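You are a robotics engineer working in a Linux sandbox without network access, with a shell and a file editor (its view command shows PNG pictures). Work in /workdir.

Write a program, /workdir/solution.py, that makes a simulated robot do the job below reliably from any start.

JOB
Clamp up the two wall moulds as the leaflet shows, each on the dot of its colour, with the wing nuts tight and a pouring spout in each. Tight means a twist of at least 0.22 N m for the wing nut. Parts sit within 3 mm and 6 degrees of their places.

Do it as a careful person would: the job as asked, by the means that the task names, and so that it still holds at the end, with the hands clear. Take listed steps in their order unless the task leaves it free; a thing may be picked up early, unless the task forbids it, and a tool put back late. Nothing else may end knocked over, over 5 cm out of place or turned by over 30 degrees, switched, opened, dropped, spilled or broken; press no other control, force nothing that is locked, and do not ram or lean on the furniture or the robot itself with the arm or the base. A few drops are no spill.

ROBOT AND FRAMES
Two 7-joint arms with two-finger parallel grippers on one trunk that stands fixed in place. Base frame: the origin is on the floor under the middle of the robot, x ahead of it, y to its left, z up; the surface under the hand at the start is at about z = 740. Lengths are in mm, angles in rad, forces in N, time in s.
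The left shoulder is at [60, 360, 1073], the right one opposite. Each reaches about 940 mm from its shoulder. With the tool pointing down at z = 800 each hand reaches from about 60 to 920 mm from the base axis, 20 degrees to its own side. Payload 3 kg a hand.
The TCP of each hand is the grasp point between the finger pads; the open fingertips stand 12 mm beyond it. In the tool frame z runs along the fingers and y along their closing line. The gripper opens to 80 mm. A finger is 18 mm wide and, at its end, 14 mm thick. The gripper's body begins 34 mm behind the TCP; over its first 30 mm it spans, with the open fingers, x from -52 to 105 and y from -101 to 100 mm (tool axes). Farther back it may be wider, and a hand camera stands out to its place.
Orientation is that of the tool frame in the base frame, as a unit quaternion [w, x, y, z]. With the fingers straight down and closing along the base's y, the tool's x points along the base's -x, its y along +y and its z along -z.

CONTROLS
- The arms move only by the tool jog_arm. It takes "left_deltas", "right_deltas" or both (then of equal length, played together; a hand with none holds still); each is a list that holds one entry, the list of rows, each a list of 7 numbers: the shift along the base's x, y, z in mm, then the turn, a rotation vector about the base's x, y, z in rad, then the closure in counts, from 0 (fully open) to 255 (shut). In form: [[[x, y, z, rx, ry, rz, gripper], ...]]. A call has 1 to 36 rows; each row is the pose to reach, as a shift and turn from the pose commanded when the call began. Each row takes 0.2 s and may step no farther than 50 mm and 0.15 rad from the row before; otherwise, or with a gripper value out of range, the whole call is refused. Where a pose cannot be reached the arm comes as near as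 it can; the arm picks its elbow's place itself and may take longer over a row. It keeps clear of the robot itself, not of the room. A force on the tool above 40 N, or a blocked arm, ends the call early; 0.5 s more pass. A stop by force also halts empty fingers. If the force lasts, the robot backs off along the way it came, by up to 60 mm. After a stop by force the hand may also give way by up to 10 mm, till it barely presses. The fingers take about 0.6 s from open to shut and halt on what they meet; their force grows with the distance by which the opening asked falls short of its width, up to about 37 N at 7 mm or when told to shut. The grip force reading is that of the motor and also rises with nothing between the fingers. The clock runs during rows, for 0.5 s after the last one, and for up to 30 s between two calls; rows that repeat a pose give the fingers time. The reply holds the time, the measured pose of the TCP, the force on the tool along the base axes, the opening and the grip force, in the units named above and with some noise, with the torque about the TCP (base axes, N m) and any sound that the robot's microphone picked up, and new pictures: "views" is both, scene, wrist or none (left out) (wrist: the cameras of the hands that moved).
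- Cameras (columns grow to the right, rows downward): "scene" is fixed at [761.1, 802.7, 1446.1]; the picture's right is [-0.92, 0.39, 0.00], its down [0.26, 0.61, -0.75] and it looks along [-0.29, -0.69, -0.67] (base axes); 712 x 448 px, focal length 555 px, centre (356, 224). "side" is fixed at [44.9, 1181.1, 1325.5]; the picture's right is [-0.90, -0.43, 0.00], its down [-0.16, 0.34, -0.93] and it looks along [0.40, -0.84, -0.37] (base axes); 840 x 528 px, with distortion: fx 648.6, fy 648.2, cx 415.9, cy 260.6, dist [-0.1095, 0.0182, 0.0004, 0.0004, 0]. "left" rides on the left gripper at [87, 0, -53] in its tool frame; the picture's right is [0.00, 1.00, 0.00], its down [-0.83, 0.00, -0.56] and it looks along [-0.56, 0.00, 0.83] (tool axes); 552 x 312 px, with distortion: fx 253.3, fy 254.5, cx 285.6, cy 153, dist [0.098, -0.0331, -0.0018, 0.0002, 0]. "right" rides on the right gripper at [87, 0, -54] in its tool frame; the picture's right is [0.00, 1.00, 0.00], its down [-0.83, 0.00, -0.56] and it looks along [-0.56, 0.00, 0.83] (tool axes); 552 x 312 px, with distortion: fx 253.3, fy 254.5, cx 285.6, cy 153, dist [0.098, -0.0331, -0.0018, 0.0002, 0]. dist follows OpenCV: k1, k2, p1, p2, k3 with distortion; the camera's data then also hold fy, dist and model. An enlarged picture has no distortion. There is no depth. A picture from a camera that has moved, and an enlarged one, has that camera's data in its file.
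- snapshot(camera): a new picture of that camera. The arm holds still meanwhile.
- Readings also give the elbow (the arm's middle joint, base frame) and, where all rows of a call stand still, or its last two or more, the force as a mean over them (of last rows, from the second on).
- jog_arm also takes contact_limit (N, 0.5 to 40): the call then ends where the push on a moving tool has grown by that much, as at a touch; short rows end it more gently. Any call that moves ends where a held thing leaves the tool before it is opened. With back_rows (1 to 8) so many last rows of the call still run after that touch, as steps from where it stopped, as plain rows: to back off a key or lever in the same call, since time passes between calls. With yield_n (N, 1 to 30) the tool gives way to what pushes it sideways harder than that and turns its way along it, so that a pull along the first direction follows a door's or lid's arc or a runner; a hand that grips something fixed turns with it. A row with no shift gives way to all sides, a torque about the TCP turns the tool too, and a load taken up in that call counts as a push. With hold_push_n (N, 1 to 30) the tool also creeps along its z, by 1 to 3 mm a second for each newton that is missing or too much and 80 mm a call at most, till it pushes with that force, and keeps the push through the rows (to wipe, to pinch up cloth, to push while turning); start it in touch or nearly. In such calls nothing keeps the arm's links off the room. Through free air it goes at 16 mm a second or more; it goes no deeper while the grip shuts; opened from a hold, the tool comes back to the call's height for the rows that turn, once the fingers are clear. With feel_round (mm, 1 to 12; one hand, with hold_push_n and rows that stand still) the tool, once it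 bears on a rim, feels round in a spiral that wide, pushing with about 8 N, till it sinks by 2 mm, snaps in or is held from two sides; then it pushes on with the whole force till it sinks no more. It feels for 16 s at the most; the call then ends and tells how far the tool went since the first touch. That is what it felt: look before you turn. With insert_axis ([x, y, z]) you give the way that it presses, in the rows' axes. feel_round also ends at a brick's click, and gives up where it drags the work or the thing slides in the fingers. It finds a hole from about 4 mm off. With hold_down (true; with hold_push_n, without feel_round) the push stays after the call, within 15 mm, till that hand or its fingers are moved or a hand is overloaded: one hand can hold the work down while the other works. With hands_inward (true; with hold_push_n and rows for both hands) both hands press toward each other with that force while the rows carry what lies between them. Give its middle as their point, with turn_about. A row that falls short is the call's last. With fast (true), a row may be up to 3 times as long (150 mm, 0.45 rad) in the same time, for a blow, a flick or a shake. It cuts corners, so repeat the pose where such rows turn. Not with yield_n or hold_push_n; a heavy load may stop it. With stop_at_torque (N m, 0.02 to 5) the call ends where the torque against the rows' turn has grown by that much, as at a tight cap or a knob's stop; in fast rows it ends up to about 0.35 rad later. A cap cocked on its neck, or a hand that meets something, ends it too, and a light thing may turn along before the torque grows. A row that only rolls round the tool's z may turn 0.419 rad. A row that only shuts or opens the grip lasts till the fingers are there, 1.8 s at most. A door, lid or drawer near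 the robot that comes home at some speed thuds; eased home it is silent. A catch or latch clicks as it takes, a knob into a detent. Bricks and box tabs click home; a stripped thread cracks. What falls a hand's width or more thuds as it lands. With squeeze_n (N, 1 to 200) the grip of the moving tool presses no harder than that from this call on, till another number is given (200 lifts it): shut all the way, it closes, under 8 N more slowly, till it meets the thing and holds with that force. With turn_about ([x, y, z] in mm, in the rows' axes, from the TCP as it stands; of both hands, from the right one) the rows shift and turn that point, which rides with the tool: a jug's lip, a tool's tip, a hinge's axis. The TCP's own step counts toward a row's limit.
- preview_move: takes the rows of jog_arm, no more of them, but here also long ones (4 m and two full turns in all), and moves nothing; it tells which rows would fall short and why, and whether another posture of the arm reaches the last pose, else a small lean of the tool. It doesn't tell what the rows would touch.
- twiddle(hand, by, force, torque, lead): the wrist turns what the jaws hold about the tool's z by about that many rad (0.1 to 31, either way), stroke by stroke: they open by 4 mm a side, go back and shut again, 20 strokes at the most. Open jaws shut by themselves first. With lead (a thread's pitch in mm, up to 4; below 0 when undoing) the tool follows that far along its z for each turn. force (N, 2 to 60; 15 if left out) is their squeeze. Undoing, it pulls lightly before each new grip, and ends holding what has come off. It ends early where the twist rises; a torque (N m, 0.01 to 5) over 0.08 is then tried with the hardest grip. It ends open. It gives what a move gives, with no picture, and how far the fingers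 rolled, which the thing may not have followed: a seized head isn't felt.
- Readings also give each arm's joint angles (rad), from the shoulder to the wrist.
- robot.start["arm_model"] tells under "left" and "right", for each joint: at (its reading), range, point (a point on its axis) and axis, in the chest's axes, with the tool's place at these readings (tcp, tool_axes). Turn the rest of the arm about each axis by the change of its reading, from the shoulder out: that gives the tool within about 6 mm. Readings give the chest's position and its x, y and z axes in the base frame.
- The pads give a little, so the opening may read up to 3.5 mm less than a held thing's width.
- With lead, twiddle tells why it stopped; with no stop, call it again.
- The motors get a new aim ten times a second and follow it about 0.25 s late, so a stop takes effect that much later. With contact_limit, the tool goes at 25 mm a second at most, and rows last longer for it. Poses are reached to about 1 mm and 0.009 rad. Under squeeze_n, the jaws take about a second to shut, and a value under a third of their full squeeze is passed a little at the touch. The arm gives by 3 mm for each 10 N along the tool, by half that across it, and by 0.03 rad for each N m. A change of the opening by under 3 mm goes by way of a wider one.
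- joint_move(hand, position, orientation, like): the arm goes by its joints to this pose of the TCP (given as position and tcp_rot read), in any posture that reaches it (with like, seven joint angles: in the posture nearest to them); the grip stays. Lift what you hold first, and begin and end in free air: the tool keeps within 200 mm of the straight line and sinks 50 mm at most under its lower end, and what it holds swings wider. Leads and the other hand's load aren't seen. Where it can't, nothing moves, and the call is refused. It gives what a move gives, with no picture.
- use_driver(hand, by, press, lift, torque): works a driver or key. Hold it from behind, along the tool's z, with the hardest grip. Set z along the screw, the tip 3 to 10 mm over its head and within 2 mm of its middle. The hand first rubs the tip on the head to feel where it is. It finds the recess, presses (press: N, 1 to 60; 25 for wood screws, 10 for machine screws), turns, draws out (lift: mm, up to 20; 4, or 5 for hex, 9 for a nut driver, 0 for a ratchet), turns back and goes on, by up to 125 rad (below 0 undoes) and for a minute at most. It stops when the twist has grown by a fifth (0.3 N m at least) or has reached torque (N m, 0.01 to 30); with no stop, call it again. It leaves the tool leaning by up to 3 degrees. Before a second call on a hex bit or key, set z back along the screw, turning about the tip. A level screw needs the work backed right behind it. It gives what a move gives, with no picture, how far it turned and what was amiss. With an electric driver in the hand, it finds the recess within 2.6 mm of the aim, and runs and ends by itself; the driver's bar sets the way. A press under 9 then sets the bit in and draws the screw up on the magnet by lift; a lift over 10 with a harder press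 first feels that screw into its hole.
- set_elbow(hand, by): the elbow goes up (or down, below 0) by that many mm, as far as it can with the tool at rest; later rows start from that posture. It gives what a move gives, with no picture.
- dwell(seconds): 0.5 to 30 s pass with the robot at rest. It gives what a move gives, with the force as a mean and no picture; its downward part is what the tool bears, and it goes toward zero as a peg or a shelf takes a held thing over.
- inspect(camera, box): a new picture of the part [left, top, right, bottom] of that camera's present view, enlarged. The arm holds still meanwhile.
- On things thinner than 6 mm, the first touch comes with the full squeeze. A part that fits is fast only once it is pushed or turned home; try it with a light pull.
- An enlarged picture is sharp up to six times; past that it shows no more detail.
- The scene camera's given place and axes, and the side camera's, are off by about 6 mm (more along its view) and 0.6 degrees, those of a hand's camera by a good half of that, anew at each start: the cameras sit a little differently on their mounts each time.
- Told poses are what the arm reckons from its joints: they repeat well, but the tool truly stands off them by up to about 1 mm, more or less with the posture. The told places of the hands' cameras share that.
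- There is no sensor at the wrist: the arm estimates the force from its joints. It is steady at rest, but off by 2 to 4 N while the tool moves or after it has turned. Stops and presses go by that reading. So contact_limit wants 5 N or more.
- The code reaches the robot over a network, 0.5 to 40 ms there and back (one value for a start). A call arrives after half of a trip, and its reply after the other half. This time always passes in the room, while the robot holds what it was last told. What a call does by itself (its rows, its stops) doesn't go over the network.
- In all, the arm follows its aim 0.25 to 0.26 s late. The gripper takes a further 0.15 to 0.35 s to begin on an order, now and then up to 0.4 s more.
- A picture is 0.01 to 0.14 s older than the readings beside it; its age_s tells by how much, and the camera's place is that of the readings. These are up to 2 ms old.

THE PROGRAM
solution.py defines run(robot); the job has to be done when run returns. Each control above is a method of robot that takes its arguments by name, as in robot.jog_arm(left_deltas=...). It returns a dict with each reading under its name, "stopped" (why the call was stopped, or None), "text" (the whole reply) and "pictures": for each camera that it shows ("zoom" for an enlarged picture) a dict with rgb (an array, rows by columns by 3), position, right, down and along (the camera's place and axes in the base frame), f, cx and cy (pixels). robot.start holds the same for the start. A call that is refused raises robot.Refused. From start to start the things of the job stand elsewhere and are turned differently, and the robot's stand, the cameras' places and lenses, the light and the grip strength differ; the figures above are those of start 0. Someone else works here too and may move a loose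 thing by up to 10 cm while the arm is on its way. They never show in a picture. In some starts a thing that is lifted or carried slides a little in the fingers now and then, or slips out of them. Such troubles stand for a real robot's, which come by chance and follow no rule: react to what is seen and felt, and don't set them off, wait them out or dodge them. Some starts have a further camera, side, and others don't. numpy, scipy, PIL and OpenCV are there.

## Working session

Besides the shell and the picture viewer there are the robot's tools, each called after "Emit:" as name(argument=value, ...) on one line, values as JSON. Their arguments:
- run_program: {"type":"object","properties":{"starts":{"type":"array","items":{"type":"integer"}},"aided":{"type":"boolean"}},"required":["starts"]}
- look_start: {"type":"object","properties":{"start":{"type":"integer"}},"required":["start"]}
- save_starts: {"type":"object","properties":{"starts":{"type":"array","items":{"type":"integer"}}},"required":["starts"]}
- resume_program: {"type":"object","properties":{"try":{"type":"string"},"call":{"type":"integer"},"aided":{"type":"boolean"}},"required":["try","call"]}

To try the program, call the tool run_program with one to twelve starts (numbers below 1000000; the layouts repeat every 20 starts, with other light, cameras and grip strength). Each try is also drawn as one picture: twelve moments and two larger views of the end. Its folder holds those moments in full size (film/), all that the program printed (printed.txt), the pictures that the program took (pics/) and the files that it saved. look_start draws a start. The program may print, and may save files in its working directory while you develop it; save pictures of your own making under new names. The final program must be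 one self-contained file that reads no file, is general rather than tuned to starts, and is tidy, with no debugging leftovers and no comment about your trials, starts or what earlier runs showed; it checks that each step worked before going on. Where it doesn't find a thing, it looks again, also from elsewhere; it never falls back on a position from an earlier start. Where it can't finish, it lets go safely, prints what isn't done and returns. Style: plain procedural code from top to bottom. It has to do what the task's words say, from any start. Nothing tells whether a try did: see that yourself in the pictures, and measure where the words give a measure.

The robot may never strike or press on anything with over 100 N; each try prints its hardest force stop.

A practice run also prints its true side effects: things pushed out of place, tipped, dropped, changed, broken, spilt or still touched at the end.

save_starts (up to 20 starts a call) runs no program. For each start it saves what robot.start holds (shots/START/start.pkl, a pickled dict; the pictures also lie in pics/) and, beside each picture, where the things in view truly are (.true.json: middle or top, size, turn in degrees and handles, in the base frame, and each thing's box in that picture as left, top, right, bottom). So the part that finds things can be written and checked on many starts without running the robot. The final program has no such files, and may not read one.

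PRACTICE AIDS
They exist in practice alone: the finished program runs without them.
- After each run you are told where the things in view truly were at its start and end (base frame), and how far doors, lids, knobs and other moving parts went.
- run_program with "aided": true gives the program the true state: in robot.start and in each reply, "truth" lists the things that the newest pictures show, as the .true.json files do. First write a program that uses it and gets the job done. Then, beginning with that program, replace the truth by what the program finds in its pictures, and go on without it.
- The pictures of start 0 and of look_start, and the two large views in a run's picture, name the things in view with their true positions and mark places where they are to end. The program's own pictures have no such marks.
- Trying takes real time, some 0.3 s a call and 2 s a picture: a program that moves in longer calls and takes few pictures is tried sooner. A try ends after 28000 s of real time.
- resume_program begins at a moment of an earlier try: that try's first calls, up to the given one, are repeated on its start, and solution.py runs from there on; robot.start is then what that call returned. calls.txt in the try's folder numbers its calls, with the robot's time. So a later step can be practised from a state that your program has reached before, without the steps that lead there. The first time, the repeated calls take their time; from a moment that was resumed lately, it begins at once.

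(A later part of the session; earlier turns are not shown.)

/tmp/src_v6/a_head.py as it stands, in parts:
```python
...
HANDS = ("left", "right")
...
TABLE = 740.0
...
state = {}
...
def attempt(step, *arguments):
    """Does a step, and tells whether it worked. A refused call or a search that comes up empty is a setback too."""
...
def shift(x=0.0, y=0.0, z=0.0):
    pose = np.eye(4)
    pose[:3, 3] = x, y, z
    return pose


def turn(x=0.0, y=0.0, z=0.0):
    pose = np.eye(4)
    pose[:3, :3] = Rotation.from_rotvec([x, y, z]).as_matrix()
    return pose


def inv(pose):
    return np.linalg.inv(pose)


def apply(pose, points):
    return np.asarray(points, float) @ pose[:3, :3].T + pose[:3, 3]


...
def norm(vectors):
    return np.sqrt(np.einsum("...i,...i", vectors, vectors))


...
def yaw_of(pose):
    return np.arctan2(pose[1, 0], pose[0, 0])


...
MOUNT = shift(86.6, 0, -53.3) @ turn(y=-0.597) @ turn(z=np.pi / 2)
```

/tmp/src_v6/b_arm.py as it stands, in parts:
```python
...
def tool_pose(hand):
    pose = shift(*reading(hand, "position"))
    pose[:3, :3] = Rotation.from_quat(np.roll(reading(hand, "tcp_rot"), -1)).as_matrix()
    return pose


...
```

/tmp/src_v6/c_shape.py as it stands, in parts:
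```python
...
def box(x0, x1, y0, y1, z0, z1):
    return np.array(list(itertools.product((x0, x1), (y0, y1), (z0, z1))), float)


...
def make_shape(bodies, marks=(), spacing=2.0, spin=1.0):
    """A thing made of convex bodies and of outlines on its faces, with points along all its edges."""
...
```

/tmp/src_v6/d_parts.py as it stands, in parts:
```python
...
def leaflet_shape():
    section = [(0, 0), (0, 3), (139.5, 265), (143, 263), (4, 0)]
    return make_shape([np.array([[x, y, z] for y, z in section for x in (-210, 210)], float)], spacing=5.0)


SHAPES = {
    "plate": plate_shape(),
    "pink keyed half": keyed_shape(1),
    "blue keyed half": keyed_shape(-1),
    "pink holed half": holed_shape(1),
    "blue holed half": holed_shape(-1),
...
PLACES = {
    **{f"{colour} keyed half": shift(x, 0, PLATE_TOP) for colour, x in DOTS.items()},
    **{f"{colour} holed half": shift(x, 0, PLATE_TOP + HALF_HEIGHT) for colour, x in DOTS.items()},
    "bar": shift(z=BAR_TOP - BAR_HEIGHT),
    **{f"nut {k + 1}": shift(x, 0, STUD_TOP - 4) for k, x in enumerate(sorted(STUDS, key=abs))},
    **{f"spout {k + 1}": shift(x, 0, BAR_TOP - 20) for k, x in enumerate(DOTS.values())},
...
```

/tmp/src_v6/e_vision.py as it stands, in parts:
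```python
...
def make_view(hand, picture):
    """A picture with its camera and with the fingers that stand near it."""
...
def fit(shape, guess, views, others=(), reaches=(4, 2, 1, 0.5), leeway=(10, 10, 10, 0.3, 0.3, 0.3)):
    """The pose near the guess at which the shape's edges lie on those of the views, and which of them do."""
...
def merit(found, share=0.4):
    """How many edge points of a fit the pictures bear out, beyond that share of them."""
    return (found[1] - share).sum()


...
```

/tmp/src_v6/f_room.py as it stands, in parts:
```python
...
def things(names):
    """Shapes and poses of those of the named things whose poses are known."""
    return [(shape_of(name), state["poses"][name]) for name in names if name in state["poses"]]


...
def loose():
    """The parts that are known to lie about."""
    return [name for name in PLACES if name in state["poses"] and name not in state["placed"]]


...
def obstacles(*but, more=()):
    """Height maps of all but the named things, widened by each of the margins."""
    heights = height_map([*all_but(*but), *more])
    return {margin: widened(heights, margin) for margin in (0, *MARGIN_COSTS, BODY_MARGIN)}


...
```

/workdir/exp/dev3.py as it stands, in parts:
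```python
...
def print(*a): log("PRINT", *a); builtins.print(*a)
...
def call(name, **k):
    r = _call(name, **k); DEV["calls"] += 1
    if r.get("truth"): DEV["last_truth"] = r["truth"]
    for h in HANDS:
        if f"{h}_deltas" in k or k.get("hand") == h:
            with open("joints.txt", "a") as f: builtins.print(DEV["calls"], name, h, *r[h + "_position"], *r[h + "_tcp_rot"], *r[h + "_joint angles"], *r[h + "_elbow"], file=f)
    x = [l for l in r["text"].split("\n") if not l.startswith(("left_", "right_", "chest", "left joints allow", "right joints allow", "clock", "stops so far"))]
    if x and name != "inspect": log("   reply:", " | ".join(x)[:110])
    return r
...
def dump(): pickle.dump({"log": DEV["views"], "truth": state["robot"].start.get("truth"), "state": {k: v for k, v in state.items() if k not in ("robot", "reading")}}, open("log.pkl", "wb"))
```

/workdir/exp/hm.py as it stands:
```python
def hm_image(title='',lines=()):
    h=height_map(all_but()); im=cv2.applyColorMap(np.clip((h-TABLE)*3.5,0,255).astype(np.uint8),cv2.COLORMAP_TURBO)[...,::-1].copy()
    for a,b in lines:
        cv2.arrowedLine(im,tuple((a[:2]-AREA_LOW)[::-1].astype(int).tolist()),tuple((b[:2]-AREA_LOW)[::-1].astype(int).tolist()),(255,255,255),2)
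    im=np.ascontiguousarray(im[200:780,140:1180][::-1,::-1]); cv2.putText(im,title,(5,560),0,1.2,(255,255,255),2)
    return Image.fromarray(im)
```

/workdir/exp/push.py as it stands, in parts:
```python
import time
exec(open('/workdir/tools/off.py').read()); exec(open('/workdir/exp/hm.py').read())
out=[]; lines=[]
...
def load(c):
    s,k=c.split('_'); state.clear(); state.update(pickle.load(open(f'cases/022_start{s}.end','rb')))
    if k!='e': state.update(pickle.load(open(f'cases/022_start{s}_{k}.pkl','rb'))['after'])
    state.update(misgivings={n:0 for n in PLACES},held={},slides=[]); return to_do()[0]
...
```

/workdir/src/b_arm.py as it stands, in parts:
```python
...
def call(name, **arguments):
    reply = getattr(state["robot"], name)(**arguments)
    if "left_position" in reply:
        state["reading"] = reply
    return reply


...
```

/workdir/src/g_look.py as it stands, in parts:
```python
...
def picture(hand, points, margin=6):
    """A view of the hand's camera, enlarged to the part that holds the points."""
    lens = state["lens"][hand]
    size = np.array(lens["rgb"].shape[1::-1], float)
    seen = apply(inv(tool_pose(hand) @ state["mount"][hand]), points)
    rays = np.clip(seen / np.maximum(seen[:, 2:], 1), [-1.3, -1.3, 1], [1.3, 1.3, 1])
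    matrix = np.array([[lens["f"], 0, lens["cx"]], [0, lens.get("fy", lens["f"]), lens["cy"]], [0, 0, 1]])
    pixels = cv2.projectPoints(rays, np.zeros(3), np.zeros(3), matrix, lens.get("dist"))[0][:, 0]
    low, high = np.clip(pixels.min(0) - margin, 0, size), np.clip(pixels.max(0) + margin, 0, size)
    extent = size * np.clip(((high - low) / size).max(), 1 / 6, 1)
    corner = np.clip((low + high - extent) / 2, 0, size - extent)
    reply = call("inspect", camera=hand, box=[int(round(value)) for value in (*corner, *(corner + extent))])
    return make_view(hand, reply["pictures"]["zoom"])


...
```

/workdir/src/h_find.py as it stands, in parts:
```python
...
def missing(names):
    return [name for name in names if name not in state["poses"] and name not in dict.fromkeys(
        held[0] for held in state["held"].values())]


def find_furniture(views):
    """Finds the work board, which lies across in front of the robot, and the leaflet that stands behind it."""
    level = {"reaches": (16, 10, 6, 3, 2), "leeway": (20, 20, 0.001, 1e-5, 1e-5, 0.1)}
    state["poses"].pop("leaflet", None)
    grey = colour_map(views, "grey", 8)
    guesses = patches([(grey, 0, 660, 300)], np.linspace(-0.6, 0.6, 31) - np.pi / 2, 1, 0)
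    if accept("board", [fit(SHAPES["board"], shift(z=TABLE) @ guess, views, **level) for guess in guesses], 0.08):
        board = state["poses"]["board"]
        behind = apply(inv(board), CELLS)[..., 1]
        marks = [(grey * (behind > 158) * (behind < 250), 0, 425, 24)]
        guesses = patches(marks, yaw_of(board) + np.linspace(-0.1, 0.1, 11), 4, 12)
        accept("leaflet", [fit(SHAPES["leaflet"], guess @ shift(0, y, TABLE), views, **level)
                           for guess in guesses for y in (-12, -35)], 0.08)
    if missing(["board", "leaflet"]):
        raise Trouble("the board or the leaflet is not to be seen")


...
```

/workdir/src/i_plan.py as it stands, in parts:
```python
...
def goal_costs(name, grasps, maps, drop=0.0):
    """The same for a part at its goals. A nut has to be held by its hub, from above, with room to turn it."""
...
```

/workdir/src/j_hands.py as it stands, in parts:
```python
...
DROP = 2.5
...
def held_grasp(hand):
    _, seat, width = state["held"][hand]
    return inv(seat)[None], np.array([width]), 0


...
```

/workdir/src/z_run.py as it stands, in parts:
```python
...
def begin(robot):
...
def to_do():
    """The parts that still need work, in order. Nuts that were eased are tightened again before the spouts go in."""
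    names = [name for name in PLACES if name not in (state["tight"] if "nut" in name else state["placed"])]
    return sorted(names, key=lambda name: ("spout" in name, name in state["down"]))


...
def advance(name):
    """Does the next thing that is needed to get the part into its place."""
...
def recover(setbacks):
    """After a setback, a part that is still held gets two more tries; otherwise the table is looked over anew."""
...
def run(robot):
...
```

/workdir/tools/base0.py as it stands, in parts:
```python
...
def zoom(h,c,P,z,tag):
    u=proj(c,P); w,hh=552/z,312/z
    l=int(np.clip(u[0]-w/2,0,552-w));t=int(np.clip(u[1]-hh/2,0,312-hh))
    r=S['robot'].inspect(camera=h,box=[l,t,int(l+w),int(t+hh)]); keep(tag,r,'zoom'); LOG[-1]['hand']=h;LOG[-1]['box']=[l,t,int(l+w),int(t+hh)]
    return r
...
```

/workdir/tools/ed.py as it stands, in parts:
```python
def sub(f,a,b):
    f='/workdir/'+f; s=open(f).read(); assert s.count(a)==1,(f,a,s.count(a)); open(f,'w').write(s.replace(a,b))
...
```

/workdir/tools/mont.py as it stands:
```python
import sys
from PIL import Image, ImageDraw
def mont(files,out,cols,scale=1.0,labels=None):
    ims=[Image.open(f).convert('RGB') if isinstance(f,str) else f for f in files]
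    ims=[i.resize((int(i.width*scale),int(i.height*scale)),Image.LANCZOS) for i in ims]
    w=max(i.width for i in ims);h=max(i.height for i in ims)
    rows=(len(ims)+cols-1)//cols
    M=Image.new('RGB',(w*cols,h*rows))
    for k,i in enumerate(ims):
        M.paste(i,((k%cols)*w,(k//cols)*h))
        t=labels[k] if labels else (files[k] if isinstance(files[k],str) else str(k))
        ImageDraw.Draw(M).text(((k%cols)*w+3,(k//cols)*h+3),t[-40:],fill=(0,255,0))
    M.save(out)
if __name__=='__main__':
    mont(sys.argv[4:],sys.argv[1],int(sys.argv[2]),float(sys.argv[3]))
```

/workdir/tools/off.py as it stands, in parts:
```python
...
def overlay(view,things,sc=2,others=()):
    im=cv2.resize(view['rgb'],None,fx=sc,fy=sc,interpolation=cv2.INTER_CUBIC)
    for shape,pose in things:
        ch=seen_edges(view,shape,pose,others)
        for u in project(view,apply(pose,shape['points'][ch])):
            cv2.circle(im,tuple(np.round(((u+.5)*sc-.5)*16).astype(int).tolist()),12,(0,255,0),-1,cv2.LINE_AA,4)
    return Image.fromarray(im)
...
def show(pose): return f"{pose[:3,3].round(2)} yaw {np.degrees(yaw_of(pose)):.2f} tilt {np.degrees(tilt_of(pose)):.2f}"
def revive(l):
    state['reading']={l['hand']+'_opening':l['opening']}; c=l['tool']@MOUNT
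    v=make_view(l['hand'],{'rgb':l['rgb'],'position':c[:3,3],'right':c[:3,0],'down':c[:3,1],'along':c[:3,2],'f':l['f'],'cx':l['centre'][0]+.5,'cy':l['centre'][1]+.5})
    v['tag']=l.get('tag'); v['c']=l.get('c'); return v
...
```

View /workdir/runs/023_start101/film.png

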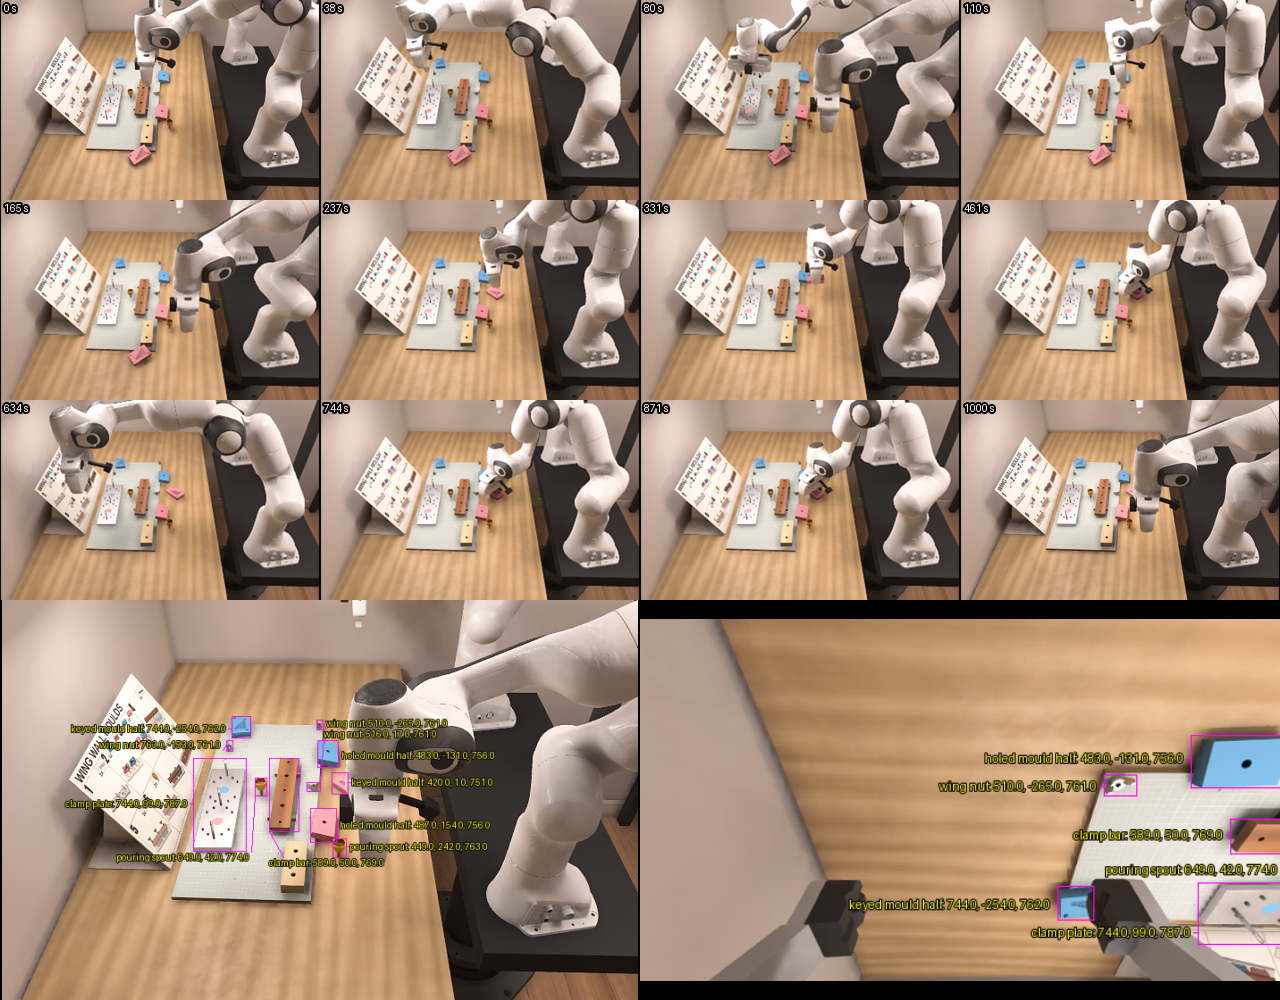

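```bash
cd /workdir; export OMP_NUM_THREADS=1; cat runs/023_start101/pics/005_zoom.json | tr -d ' \n'; echo; cat > exp/fake.py <<'E'
# replays a try's pictures through the program with a perfect fake arm
exec(open('/workdir/tools/off.py').read()); exec(open('/workdir/exp/hm.py').read())
def loadpic(f):
    p=json.load(open(f[:-3]+'json')); p={k:np.array(v) if isinstance(v,list) else v for k,v in p.items()}; p['rgb']=np.array(Image.open(f).convert('RGB')); return p
class Fake:
    class Refused(Exception): pass
    def __init__(s,run):
        s.start=pickle.load(open(f'shots/{int(run.split("start")[1])%20}/start.pkl','rb')); s.r=dict(s.start); s.files=sorted(glob.glob(run+'/pics/*zoom.png'),key=lambda f:int(f.split('/')[-1].split('_')[0]))
        for h in HANDS: s.start['pictures'][h]=loadpic(f'{run}/pics/000_{h}.png')
        s.width=55; s.last=None
    def put(s,h,T): s.r[h+'_position']=T[:3,3]; s.r[h+'_tcp_rot']=np.roll(Rotation.from_matrix(T[:3,:3]).as_quat(),1); s.r[h+'_joint angles']=np.zeros(7)
    def jog_arm(s,**k):
        for h in HANDS:
            if h+'_deltas' in k:
                row=k[h+'_deltas'][0][-1]; A=state['aim'][h]; T=turn(*row[3:6])@A; T[:3,3]=A[:3,3]+row[:3]; s.put(h,T); s.r[h+'_opening']=s.width if row[6]>254 else 80*(1-row[6]/255)
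        return {**s.r,'stopped':None}
    def dwell(s,**k): return {**s.r,'stopped':None}
    def inspect(s,camera,box):
        s.last=s.files.pop(0); p=loadpic(s.last); d=norm(p['position']-(tool_pose(camera)@MOUNT)[:3,3])
        if d>15: print('  DIVERGED',s.last[-13:],round(d))
        C=shift(*p['position']); C[:3,:3]=Rotation.from_matrix(np.column_stack([p[k] for k in ("right","down","along")])).as_matrix(); s.put(camera,C@inv(MOUNT)); state['reading']=dict(s.r,stopped=None)
        return {'pictures':{'zoom':p}}
E
cat > /tmp/a.py <<'E'
exec(open('/workdir/exp/fake.py').read())
R=Fake('runs/023_start101'); begin(R); recover(0)
for n,p in state['poses'].items(): print(n,show(p))
name=to_do()[0]; advance(name); print(R.last, state['held']); hm_image().save('view/h.png')
pickle.dump({k:v for k,v in state.items() if k!='robot'},open('cases/101.end','wb'))
hand='left'
print(goal_costs(name,held_grasp(hand),obstacles(),DROP)[0].ravel())
for o in loose(): print(o,goal_costs(name,held_grasp(hand),obstacles(o),DROP)[0].ravel())
E
python /tmp/a.py
```

```text
{"position":[470.3,-290.2,1159.8],"right":[0.0019,1.0,-0.0027],"down":[0.995,-0.0016,0.0993],"along":[0.0993,-0.0029,-0.995],"f":447.1,"cx":274.5,"cy":207.8,"age_s":0.038}
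  DIVERGED /025_zoom.png 33
board [652.98  49.16 740.  ] yaw -90.89 tilt 0.00
plate [744.06  99.65 751.27] yaw -88.80 tilt 0.21
leaflet [807.41  85.56 740.  ] yaw -90.89 tilt 0.00
pink keyed half [573.16 408.81 746.74] yaw -142.63 tilt 7.93
pink holed half [488.25 153.85 747.19] yaw 86.86 tilt 13.90
blue keyed half [ 744.1  -253.47  751.  ] yaw -81.40 tilt 0.00
blue holed half [ 484.77 -130.72  747.15] yaw 91.80 tilt 13.77
bar [588.45  50.58 763.  ] yaw 89.06 tilt 0.00
spout 1 [448.21 242.3  740.  ] yaw -0.00 tilt 0.00
spout 2 [648.81  42.06 751.  ] yaw 0.00 tilt 0.00
nut 1 [ 509.7  -264.08  751.  ] yaw 120.29 tilt 0.00
nut 2 [515.93  17.66 751.  ] yaw 16.42 tilt 0.00
nut 3 [ 763.18 -151.65  751.  ] yaw 106.30 tilt 0.00
runs/023_start101/pics/149_zoom.png {'left': ('pink keyed half', array([[ 1.   ,  0.008,  0.005, -0.201],
       [ 0.008, -1.   , -0.   , -0.41 ],
       [ 0.005,  0.   , -1.   , 15.016],
       [ 0.   ,  0.   ,  0.   ,  1.   ]]), np.float64(55.0))}
[inf inf]
blue keyed half [inf inf]
pink holed half [inf inf]
blue holed half [inf inf]
bar [inf inf]
nut 1 [inf inf]
nut 2 [inf inf]
nut 3 [inf inf]
spout 1 [inf inf]
spout 2 [inf inf]
```

```bash
cd /workdir; export OMP_NUM_THREADS=1; cat > /tmp/a.py <<'E'
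exec(open('/workdir/exp/fake.py').read())
T={}
for s in range(20):
    L=[t for f in glob.glob(f'shots/{s}/pics/*.true.json') for t in (lambda j: j if isinstance(j,list) else j.get('things',[]))(json.load(open(f)))]
    l=[t for t in L if 'leaflet' in t['name']][0]; b=[t for t in L if 'board' in t['name']][0]
    B=shift(*b['centre'])@turn(z=np.radians(b['yaw'])); T[s]=(l,b)
    print(s,l['centre'],l['yaw'],l['size'] if s==0 else '',apply(inv(B),l['centre'])[:2].round(),b['yaw'])
pickle.dump(T,open('cases/leaf.truth','wb'))
E
python /tmp/a.py; ls runs/023_start101/pics/*zoom.png | head -9 | xargs python tools/mont.py view/h.png 3 0.7
```

```text
Traceback (most recent call last):
  File "/tmp/a.py", line 5, in <module>
    l=[t for t in L if 'leaflet' in t['name']][0]; b=[t for t in L if 'board' in t['name']][0]
      ~~~~~~~~~~~~~~~~~~~~~~~~~~~~~~~~~~~~~~~~^^^
IndexError: list index out of range
```

View /workdir/view/h.png

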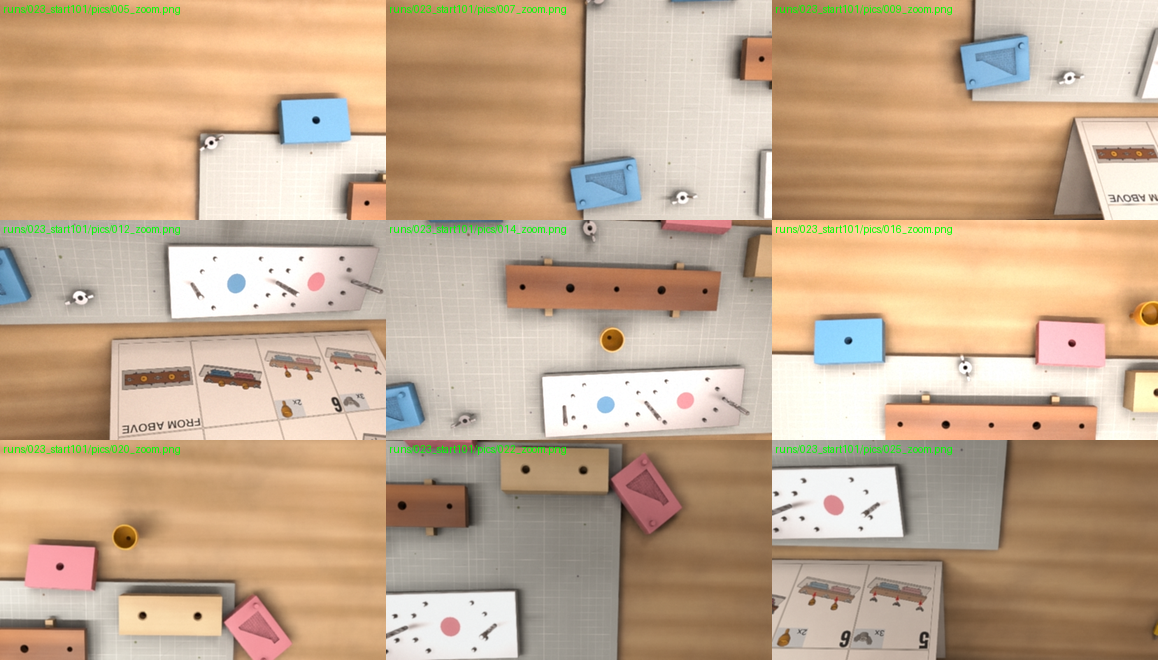

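```bash
cd /workdir; export OMP_NUM_THREADS=1; cat > /tmp/a.py <<'E'
exec(open('/workdir/exp/fake.py').read())
T={}
for s in range(20):
    L=[t for f in glob.glob(f'shots/{s}/pics/*.true.json') for t in (lambda j: j if isinstance(j,list) else j.get('things',[]))(json.load(open(f)))]
    l=[t for t in L if 'leaflet' in t['name']]; b=[t for t in L if 'board' in t['name']]
    if l and b:
        l,b=l[0],b[0]; B=shift(*b['centre'])@turn(z=np.radians(b['yaw'])); T[s]=(l,b)
        print(s,l['centre'],l['yaw'],l['size'],apply(inv(B),l['centre'])[:2].round(),b['yaw'])
pickle.dump(T,open('cases/leaf.truth','wb'))
E
python /tmp/a.py; cat > exp/init.py <<'E'
# replays the first survey of tries and keeps the state (cases/RUN.init)
exec(open('/workdir/exp/fake.py').read())
for run in sys.argv[1:]:
    R=Fake(run); state.clear(); begin(R); print(run[5:],attempt(recover,0),missing(PLACES),R.last[-13:],flush=True)
    pickle.dump({k:v for k,v in state.items() if k!='robot'},open(f'cases/{run[5:]}.init','wb'))
E
(python exp/init.py runs/023_start10[0-7] & python exp/init.py runs/023_start10[89] runs/023_start11*; wait) 2>&1 | tr '\n' ';'
```

```text
1 [925.0, 83.0, 873.0] -90.0 [420.0, 193.0, 265.0] [-39. 270.] -91.0
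6 [968.0, 44.0, 873.0] -90.0 [420.0, 193.0, 265.0] [-49. 263.] -90.0
11 [936.0, -4.0, 873.0] -91.0 [420.0, 193.0, 265.0] [ -1. 281.] -90.0
13 [1027.0, 53.0, 873.0] -89.0 [420.0, 193.0, 265.0] [ -8. 272.] -90.0
15 [923.0, 11.0, 873.0] -89.0 [420.0, 193.0, 265.0] [ 34. 268.] -90.0
023_start100 True [] /134_zoom.png;  DIVERGED /025_zoom.png 33;023_start108 True [] /129_zoom.png;  DIVERGED /025_zoom.png 33;023_start101 True [] /135_zoom.png;023_start109 True [] /134_zoom.png;  DIVERGED /025_zoom.png 33;023_start111 True [] /131_zoom.png;  DIVERGED /025_zoom.png 33;023_start103 True [] /131_zoom.png;  DIVERGED /025_zoom.png 33;023_start112 True [] /132_zoom.png;023_start104 True [] /138_zoom.png;023_start113 True [] /144_zoom.png;023_start106 True [] /138_zoom.png;023_start117 True [] /128_zoom.png;  DIVERGED /025_zoom.png 33;023_start107 True [] /140_zoom.png;
```

```bash
cd /workdir; export OMP_NUM_THREADS=1; cat > exp/leaf.py <<'E'
exec(open('/workdir/exp/fake.py').read())
import collections
def survey_views(run):
    F=sorted(glob.glob(run+'/pics/*zoom.png'),key=lambda f:int(f.split('/')[-1].split('_')[0]))[:9]; state['reading']={h+'_opening':80 for h in HANDS}
    P=[loadpic(f) for f in F]; return [make_view('left' if p['position'][1]>150 else 'right',p) for p in P]
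res=collections.defaultdict(list); _a=accept; Q={}
def accept(name,fits,least): Q[name]=max(fits,key=lambda f:merit(f,least))[1].mean() if fits else 0; return _a(name,fits,least)
for f in sorted(glob.glob('cases/02[3-9]*.init')+glob.glob('cases/02[12]*.end')):
    run='runs/'+f[6:].split('.')[0]; s=int(run.split('start')[1])%20; S=pickle.load(open(f,'rb')); state.clear(); state.update(mount=S['mount'],cast=S['cast'],poses={},held={}); V=survey_views(run); o=[]
    for m in ({h:MOUNT for h in HANDS},S['mount']):
        state['mount']=m; attempt(find_furniture,V); L=inv(state['poses']['board'])@state['poses']['leaflet']; o.append(f"{L[0,3]:.0f},{L[1,3]-150:.0f},{np.degrees(yaw_of(L)):.1f}")
    res[s].append(f"({o[0]}) {o[1]} q{Q['leaflet']:.2f}")
for s in sorted(res): print(s,' | '.join(res[s]))
E
python exp/leaf.py
```

```text
0 (11,33,1.3) 21,33,1.6 q0.64 | (35,5,-0.3) 29,33,1.9 q0.59
1 (-25,31,-0.1) -37,27,1.0 q0.69 | (-40,25,1.1) -39,4,-0.0 q0.75
2 (8,4,0.0) 7,4,0.1 q0.70
3 (-42,26,0.3) -42,27,0.2 q0.81
4 (-44,39,0.6) -43,39,0.5 q0.63 | (-42,39,0.7) -42,39,0.5 q0.69
5 (-10,26,2.0) -2,5,-0.2 q0.60
6 (-52,20,-0.2) -50,6,-0.1 q0.68 | (-49,20,-0.1) -49,19,0.0 q0.73
7 (-1,38,0.5) 1,38,0.7 q0.82 | (-8,37,0.7) 1,36,0.8 q0.78
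8 (-4,28,0.8) -27,28,0.4 q0.60 | (-21,4,0.6) -16,28,0.4 q0.65
9 (1,26,0.2) -12,25,-0.4 q0.63 | (26,27,-0.6) 8,27,-0.1 q0.72
10 (-44,30,-2.4) -53,30,-2.3 q0.73
11 (-2,37,-0.9) -1,37,-0.8 q0.70 | (-11,37,-0.9) -11,37,-0.9 q0.62
12 (-2,26,2.9) 8,31,1.9 q0.67 | (-5,29,2.2) 5,30,2.0 q0.73
13 (-8,31,0.5) 1,30,0.7 q0.79 | (-10,28,0.8) -6,28,0.9 q0.70
14 (13,4,-0.3) 13,4,-0.1 q0.70 | (12,4,-0.2) 13,4,0.2 q0.70
15 (35,3,0.3) 37,24,0.8 q0.68
16 (25,35,2.4) 21,36,1.6 q0.70 | (15,33,1.8) 30,37,1.8 q0.60
17 (-23,26,2.7) -12,6,-0.0 q0.68 | (-11,7,-0.4) -11,6,-0.1 q0.69
18 (22,23,0.4) 19,5,0.2 q0.74 | (22,24,0.5) 28,6,-0.2 q0.65
19 (-7,5,0.2) -3,21,0.3 q0.74 | (-7,5,0.2) -2,21,0.3 q0.73
```

```bash
cd /workdir; export OMP_NUM_THREADS=1; cat > /tmp/e.py <<'E'
exec(open('/workdir/tools/ed.py').read())
sub('src/h_find.py','''        accept("leaflet", [fit(SHAPES["leaflet"], guess @ shift(0, y, TABLE), views, **level)
                           for guess in guesses for y in (-12, -35)], 0.08)
''','''        fits = [fit(SHAPES["leaflet"], guess @ shift(x, y, TABLE), views, **level)
                for guess in guesses for x in (-12, 0, 12) for y in (0, -12, -24, -36)]
        accept("leaflet", [found for found in fits if (inv(board) @ found[0])[1, 3] > 161], 0.08)
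''')
E
python /tmp/e.py; python exp/leaf.py
```

```text
0 (24,34,1.3) 21,33,1.6 q0.64 | (22,31,1.1) 23,40,1.9 q0.63
1 (-25,31,-0.1) -37,28,0.5 q0.75 | (-40,25,1.1) -37,27,0.7 q0.79
2 (10,29,-1.8) 9,29,-1.8 q0.79
3 (-42,28,-0.2) -42,27,0.2 q0.82
4 (-44,39,0.6) -43,39,0.5 q0.64 | (-50,39,0.7) -42,39,0.5 q0.69
5 (-10,26,2.0) -20,26,1.8 q0.64
6 (-52,20,-0.2) -60,20,-0.1 q0.65 | (-42,20,-0.2) -49,19,0.0 q0.73
7 (-1,38,0.5) -8,38,0.7 q0.83 | (-8,37,0.7) 1,37,0.8 q0.81
8 (-15,24,0.7) -27,28,0.4 q0.60 | (-30,27,1.1) -16,28,0.4 q0.66
9 (1,26,0.2) -12,25,-0.4 q0.63 | (26,27,-0.6) 8,27,-0.1 q0.72
10 (-43,30,-2.4) -44,30,-2.3 q0.73
11 (-2,37,-0.9) -1,37,-0.8 q0.70 | (-11,37,-0.9) -11,37,-0.9 q0.62
12 (9,31,2.0) 8,31,1.8 q0.68 | (-13,28,2.2) 5,30,2.0 q0.74
13 (-8,31,0.5) -6,30,0.7 q0.83 | (-10,28,0.8) -6,28,0.9 q0.70
14 (23,25,-2.0) 22,25,-1.7 q0.70 | (13,25,-1.9) 22,25,-1.7 q0.61
15 (26,23,1.3) 37,24,0.8 q0.68
16 (5,33,1.8) 21,36,1.6 q0.70 | (15,32,2.0) 9,36,1.7 q0.68
17 (-23,26,2.7) -18,30,2.0 q0.73 | (-19,31,2.2) -18,30,2.1 q0.72
18 (22,23,0.4) 29,23,0.3 q0.70 | (22,24,0.5) 30,24,0.1 q0.68
19 (-10,22,-0.8) -3,21,0.3 q0.74 | (-10,22,-0.7) -2,21,0.3 q0.73
```

```bash
cd /workdir; export OMP_NUM_THREADS=1; cat > /tmp/a.py <<'E'
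exec(open('/workdir/exp/leaf.py').read().split('res=')[0])
k=0
for r in ('023_start101','023_start109'):
    S=pickle.load(open(f'cases/{r}.init','rb')); state.clear(); state.update(mount=S['mount'],cast=S['cast'],poses={},held={}); V=survey_views('runs/'+r); find_furniture(V)
    print([v['hand'][0] for v in V],[v['tool'][:3,3].round() for v in V[2:4]])
    for i in (2,3,8): overlay(V[i],things(['leaflet','board'])).save(f'/tmp/l{k}.png'); k+=1
E
python /tmp/a.py; python tools/mont.py view/h.png 3 0.45 /tmp/l[0-5].png
```

```text
['r', 'r', 'r', 'r', 'r', 'r', 'l', 'l', 'l'] [array([ 752., -302., 1066.]), array([ 743.,  -52., 1056.])]
['r', 'r', 'r', 'r', 'r', 'r', 'l', 'l', 'l'] [array([ 752., -302., 1065.]), array([ 743.,  -52., 1056.])]
```

View /workdir/view/h.png

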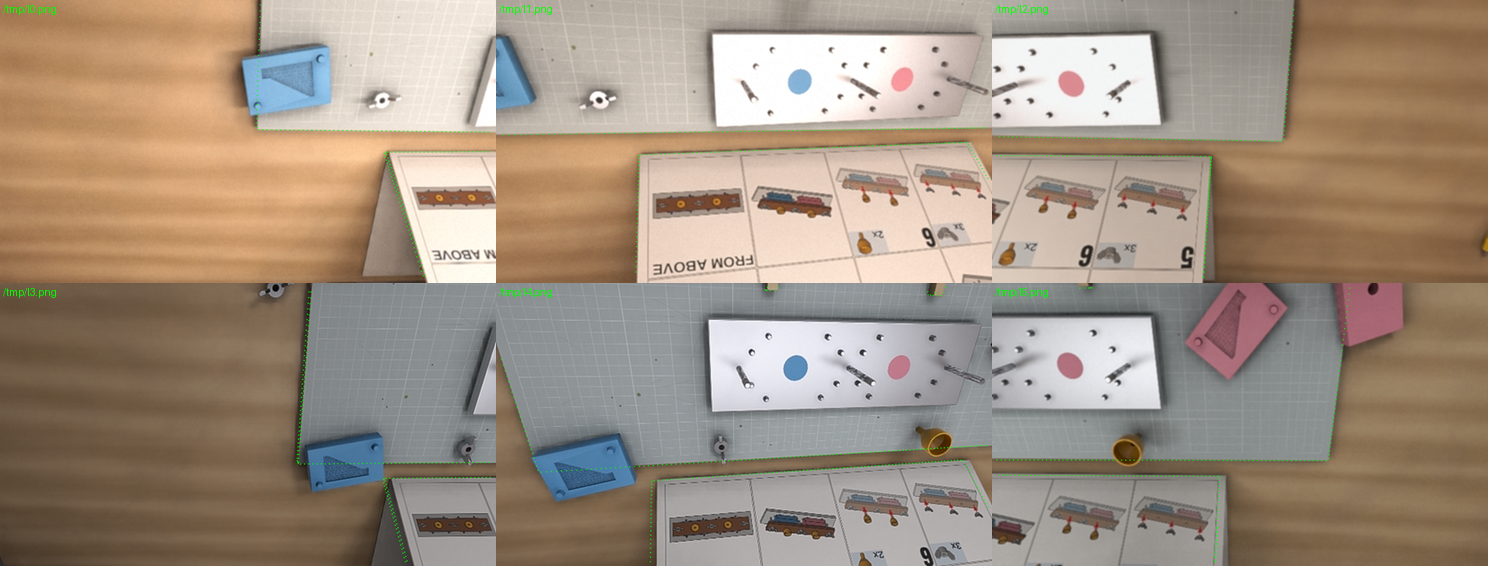

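```bash
cd /workdir; export OMP_NUM_THREADS=1; cat > /tmp/e.py <<'E'
exec(open('/workdir/tools/ed.py').read())
sub('src/d_parts.py','''    return make_shape([np.array([[x, y, z] for y, z in section for x in (-210, 210)], float)], spacing=5.0)''','''    sheet = np.array([[x, y, z] for y, z in section for x in (-210, 210)], float)
    return make_shape([sheet, box(-210, 210, 4, 193, 0, 2)], spacing=5.0)''')
sub('src/h_find.py','''        fits = [fit(SHAPES["leaflet"], guess @ shift(x, y, TABLE), views, **level)
                for guess in guesses for x in (-12, 0, 12) for y in (0, -12, -24, -36)]
''','''        fits = [fit(SHAPES["leaflet"], guess @ shift(x, y, TABLE), views, (), (8, 5, 3, 2), level)
                for guess in guesses for x in (-18, -9, 0, 9, 18) for y in (0, -12, -24, -36)]
''')
sub('src/h_find.py','''    level = {"reaches": (16, 10, 6, 3, 2), "leeway": (20, 20, 0.001, 1e-5, 1e-5, 0.1)}
''','''    level = (20, 20, 0.001, 1e-5, 1e-5, 0.1)
''')
sub('src/h_find.py','''    if accept("board", [fit(SHAPES["board"], shift(z=TABLE) @ guess, views, **level) for guess in guesses], 0.08):
''','''    fits = [fit(SHAPES["board"], shift(z=TABLE) @ guess, views, (), (16, 10, 6, 3, 2), level) for guess in guesses]
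    if accept("board", fits, 0.08):
''')
E
python /tmp/e.py; time python exp/leaf.py
```

```text
0 (24,33,1.5) 20,33,1.6 q0.72 | (19,34,1.3) 19,31,1.7 q0.53
1 (-36,31,-0.0) -37,25,0.4 q0.66 | (-40,25,1.1) -36,35,0.7 q0.59
2 (10,29,-1.8) 9,29,-1.9 q0.73
3 (-42,26,0.2) -43,27,0.2 q0.82
4 (-44,39,0.6) -43,39,0.5 q0.71 | (-47,47,0.7) -42,39,0.7 q0.67
5 (-8,26,2.0) -9,26,1.9 q0.65
6 (-52,20,-0.2) -50,20,0.0 q0.70 | (-56,16,-0.0) -49,19,0.1 q0.77
7 (-6,48,0.6) -8,38,0.7 q0.78 | (-8,34,-0.2) -8,34,-0.1 q0.42
8 (-15,25,0.2) -18,28,0.4 q0.54 | (-18,25,0.6) -16,28,0.4 q0.74
9 (1,22,0.2) 1,21,-0.3 q0.55 | (2,37,-0.6) -1,27,-0.2 q0.70
10 (-43,30,-2.4) -44,30,-2.3 q0.68
11 (-2,37,-0.9) -1,37,-0.8 q0.75 | (-2,37,-0.8) -2,37,-1.0 q0.63
12 (-1,24,2.3) -3,26,1.7 q0.71 | (-3,28,2.2) -4,26,2.0 q0.73
13 (-13,41,0.3) -7,30,0.7 q0.74 | (-8,39,0.6) -8,29,0.7 q0.59
14 (13,26,-2.0) 14,25,-1.7 q0.74 | (13,25,-1.9) 13,25,-1.6 q0.71
15 (36,23,1.3) 36,24,0.8 q0.71
16 (19,43,2.4) 21,36,1.5 q0.75 | (19,43,2.0) 18,35,1.2 q0.55
17 (-25,26,1.7) -18,27,2.0 q0.75 | (-19,27,2.1) -18,26,2.0 q0.73
18 (23,23,0.4) 21,23,0.3 q0.68 | (22,23,0.3) 22,21,0.0 q0.71
19 (-4,20,-0.4) -2,21,0.3 q0.71 | (4,20,-0.2) -2,21,0.3 q0.72
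real	4m44.715s
user	4m42.559s
sys	0m0.296s
```

```bash
cd /workdir; export OMP_NUM_THREADS=1; cat > /tmp/e.py <<'E'
exec(open('/workdir/tools/ed.py').read())
sub('src/h_find.py','''        fits = [fit(SHAPES["leaflet"], guess @ shift(x, y, TABLE), views, (), (8, 5, 3, 2), level)
                for guess in guesses for x in (-18, -9, 0, 9, 18) for y in (0, -12, -24, -36)]
''','''        fits = [fit(SHAPES["leaflet"], guess @ shift(x, y, TABLE), views, **level)
                for guess in guesses for x in (-12, 0, 12) for y in (0, -12, -24, -36)]
''')
sub('src/h_find.py','''    level = (20, 20, 0.001, 1e-5, 1e-5, 0.1)
''','''    level = {"reaches": (16, 10, 6, 3, 2), "leeway": (20, 20, 0.001, 1e-5, 1e-5, 0.1)}
''')
sub('src/h_find.py','''    fits = [fit(SHAPES["board"], shift(z=TABLE) @ guess, views, (), (16, 10, 6, 3, 2), level) for guess in guesses]
    if accept("board", fits, 0.08):
''','''    if accept("board", [fit(SHAPES["board"], shift(z=TABLE) @ guess, views, **level) for guess in guesses], 0.08):
''')
E
python /tmp/e.py; python exp/leaf.py | sed 's/([^)]*) //g' | tr '\n' ';'; grep -n "" runs/023_start104/printed.txt | head -3; grep -v "s jog_arm$\|s inspect$\|s dwell$\|s set_elbow$" runs/023_start104/calls.txt | head -30
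```

```text
0 21,33,1.6 q0.70 | 19,31,1.7 q0.59;1 -37,27,1.0 q0.63 | -38,27,0.7 q0.69;2 9,29,-1.8 q0.72;3 -43,27,0.2 q0.85;4 -43,39,0.5 q0.71 | -42,39,0.6 q0.73;5 -9,26,2.0 q0.61;6 -47,20,0.1 q0.63 | -49,19,0.1 q0.77;7 -9,38,0.7 q0.79 | -9,36,0.8 q0.72;8 -16,24,0.6 q0.51 | -16,28,0.4 q0.74;9 3,25,-0.3 q0.49 | 0,27,-0.0 q0.69;10 -44,30,-2.3 q0.69;11 -1,37,-0.8 q0.75 | -0,37,-0.6 q0.50;12 -3,30,1.8 q0.69 | -4,29,2.1 q0.62;13 -7,30,0.7 q0.75 | -8,29,0.7 q0.67;14 14,25,-1.7 q0.73 | 13,25,-1.6 q0.72;15 36,24,0.8 q0.71;16 21,36,1.5 q0.75 | 19,36,1.7 q0.73;17 -19,30,2.0 q0.75 | -18,30,2.1 q0.76;18 21,23,0.4 q0.75 | 22,24,0.1 q0.72;19 -4,21,0.3 q0.77 | -2,21,0.2 q0.75;1:Setback: the left hand did not get where it was sent (stopped in row 9 (left hand): the held thing left the tool; the commanded pose is now the measured one)
2:Setback: the pink holed half is no longer where it was
3:Setback: the fingers did not get hold of the nut 1
```

```bash
cd /workdir; export OMP_NUM_THREADS=1; cat > tools/events.py <<'E'
# events.py RUN: call numbers of the pictures before each survey
import sys,glob,json
for run in sys.argv[1:]:
    F=sorted(glob.glob(run+'/pics/*zoom.json'),key=lambda f:int(f.split('/')[-1].split('_')[0])); N=[f.split('/')[-1].split('_')[0] for f in F]; P=[json.load(open(f))['position'] for f in F]
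    print(run,[(N[i-3:i],) for i,p in enumerate(P) if i and abs(p[2]-1160)<3 and p[1]<-280 and p[0]<530])
E
python tools/events.py runs/023_start1{00,04,08,12} | tr -d "'(),"; p(){ r=$1; shift; for n in "$@"; do echo runs/${r}/pics/${n}_zoom.png; done; }; declare -f p > tools/p.sh; cat tools/mont.py
```

```text
runs/023_start100 [[321 324 326] [381 388 390]]
runs/023_start104 [[208 210 216] [248 252 254] [393 397 399] [515 522 524] [566 568 573] [834 842 844] [908 915 918] [970 979 981] [1046 1049 1051] [1079 1083 1085] [1110 1113 1115] [1141 1144 1146] [1171 1174 1176] [1208 1210 1212] [1248 1251 1253] [1296 1300 1302] [1337 1340 1342] [1379 1386 1388] [1468 1471 1473]]
runs/023_start108 [[278 282 284]]
runs/023_start112 [[132 138 141] [184 187 190] [342 346 348] [470 474 476] [515 520 522] [1213 1216 1221]]
import sys
from PIL import Image, ImageDraw
def mont(files,out,cols,scale=1.0,labels=None):
    ims=[Image.open(f).convert('RGB') if isinstance(f,str) else f for f in files]
    ims=[i.resize((int(i.width*scale),int(i.height*scale)),Image.LANCZOS) for i in ims]
    w=max(i.width for i in ims);h=max(i.height for i in ims)
    rows=(len(ims)+cols-1)//cols
    M=Image.new('RGB',(w*cols,h*rows))
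    for k,i in enumerate(ims):
        M.paste(i,((k%cols)*w,(k//cols)*h))
        t=labels[k] if labels else (files[k] if isinstance(files[k],str) else str(k))
        ImageDraw.Draw(M).text(((k%cols)*w+3,(k//cols)*h+3),t[-40:],fill=(0,255,0))
    M.save(out)
if __name__=='__main__':
    mont(sys.argv[4:],sys.argv[1],int(sys.argv[2]),float(sys.argv[3]))
```

```bash
cd /workdir; . tools/p.sh; sed -i 's/t\[-40:\]/t.replace("runs\/","").replace("pics\/","").replace("_zoom.png","")[-30:]/' tools/mont.py; python tools/mont.py view/h.png 4 0.6 $(p 023_start100 324 326 381 388) $(p 023_start108 282 284) $(p 023_start104 397 399 515 522 566 573); sed -n '322,332p' runs/023_start100/calls.txt | tr '\n' ';'; sed -n '282,290p' runs/023_start108/calls.txt | tr '\n' ';';  sed -n '397,405p' runs/023_start104/calls.txt | tr '\n' ';'
```

```text
322 587.2 s inspect;323 590.5 s jog_arm;324 594.1 s jog_arm;325 594.1 s inspect;326 595.0 s set_elbow;327 597.2 s jog_arm;328 597.2 s inspect;329 619.8 s set_elbow;330 623.0 s jog_arm;331 627.4 s jog_arm;332 629.0 s jog_arm;282 511.0 s jog_arm;283 511.0 s inspect;284 513.1 s jog_arm;285 513.1 s inspect;286 514.0 s jog_arm;287 516.6 s jog_arm;288 517.7 s jog_arm;289 520.3 s jog_arm;290 520.3 s inspect;397 747.5 s jog_arm;398 747.5 s inspect;399 749.6 s jog_arm;400 749.6 s inspect;401 750.6 s jog_arm;402 753.4 s jog_arm;403 755.5 s jog_arm;404 756.5 s jog_arm;405 759.0 s jog_arm;
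```

View /workdir/view/h.png

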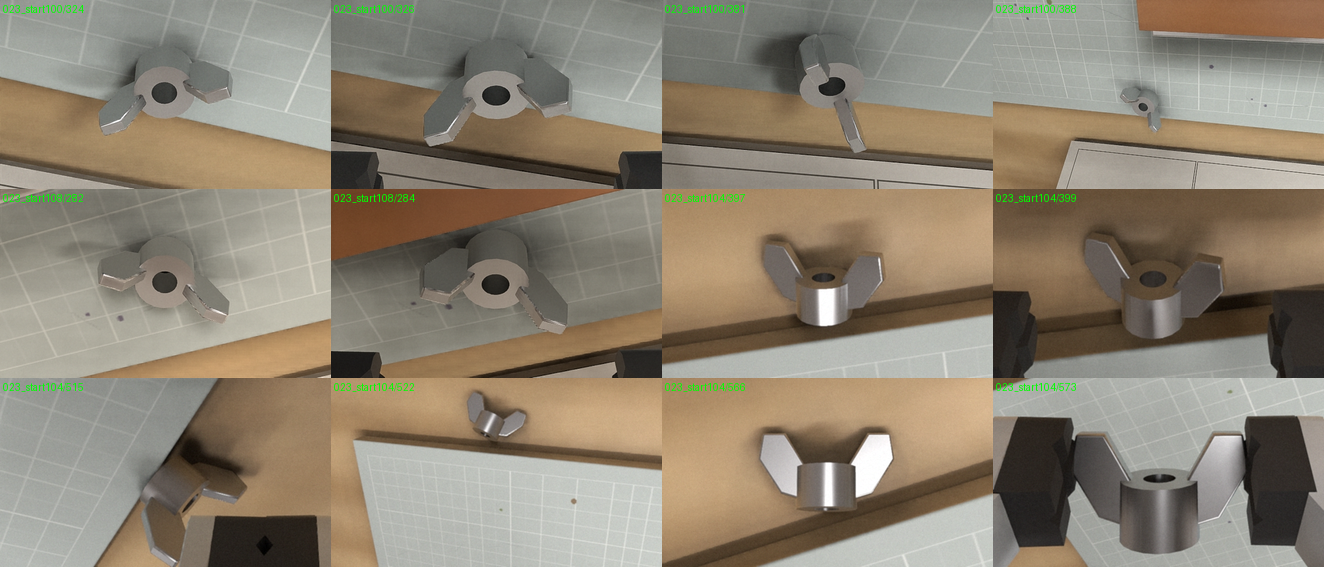

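```bash
cd /workdir; export OMP_NUM_THREADS=1; cat tools/picks.py; grep -h "seat nut" runs/02[0-2]*/dev.txt | awk '{print int($NF+0.5)}' | sort -n | uniq -c | tr '\n' ';'; grep -n '35\.0' /tmp/src_v[234]/i_plan.py | cut -c1-150; . tools/p.sh; ls runs/023_start104/pics | grep zoom.png | sed 's/_.*//' | sort -n | awk '$1>400 && $1<1000' | tr '\n' ' '
```

```text
exec(open('/workdir/tools/off.py').read())
import re
for d in sys.argv[1:]:
    out=[]
    for l in open(d+'/dev.txt'):
        if m:=re.search(r'> pick \w+ (nut \d) (\d+)',l):
            k=int(m[2]); G=GRASPS['nut']; out.append(f"| {m[1][-1]} w{G[1][k]:.0f} c{G[2][k]:.1f}"); on=True; t=0
        elif '> pick' in l or '> start_nut' in l: on=False
        elif out and on and 'last_look' in l and not t: t=1; out.append('lying'*(float(l.split('tilt ')[1].split()[0])>30))
        elif out and on and 'Setback' in l: out.append('SLIP' if 'slipped' in l or 'left the tool' in l else 'x')
    print(d[5:],' '.join(o for o in out if o))
      2 0;      3 2;     10 3;    131 15;     13 34;     16 35;/tmp/src_v2/i_plan.py:33:    + pinches("nut", 35.0, [(0, 0, 13, 1)], [*ACROSS - 0.36, *ACROSS + 0.36], TIP_PADS),
/tmp/src_v3/i_plan.py:33:    + pinches("nut", 35.0, [(0, 0, 13, 1)], [*ACROSS - 0.36, *ACROSS + 0.36], TIP_PADS),
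/tmp/src_v4/i_plan.py:33:    + pinches("nut", 35.0, [(0, 0, 13, 1)], [*ACROSS - 0.36, *ACROSS + 0.36], TIP_PADS),
406 409 412 415 417 419 424 426 428 430 432 436 438 440 442 447 449 457 459 464 466 474 476 480 482 490 492 497 499 507 509 513 515 522 524 527 529 531 533 535 537 540 543 545 547 549 551 553 555 557 560 562 566 568 573 577 579 581 583 585 587 590 592 594 596 598 603 605 608 611 614 616 620 623 628 630 635 639 641 649 651 657 659 664 666 668 670 672 677 684 691 698 706 713 720 727 734 749 765 780 795 834 842 844 851 853 855 857 859 861 866 868 870 872 874 876 878 882 884 887 890 895 897 902 906 908 915 918 923 925 927 929 932 936 940 942 945 948 951 953 955 957 959 961 963 968 970 979 981 984 987 990 993 995 997 
```

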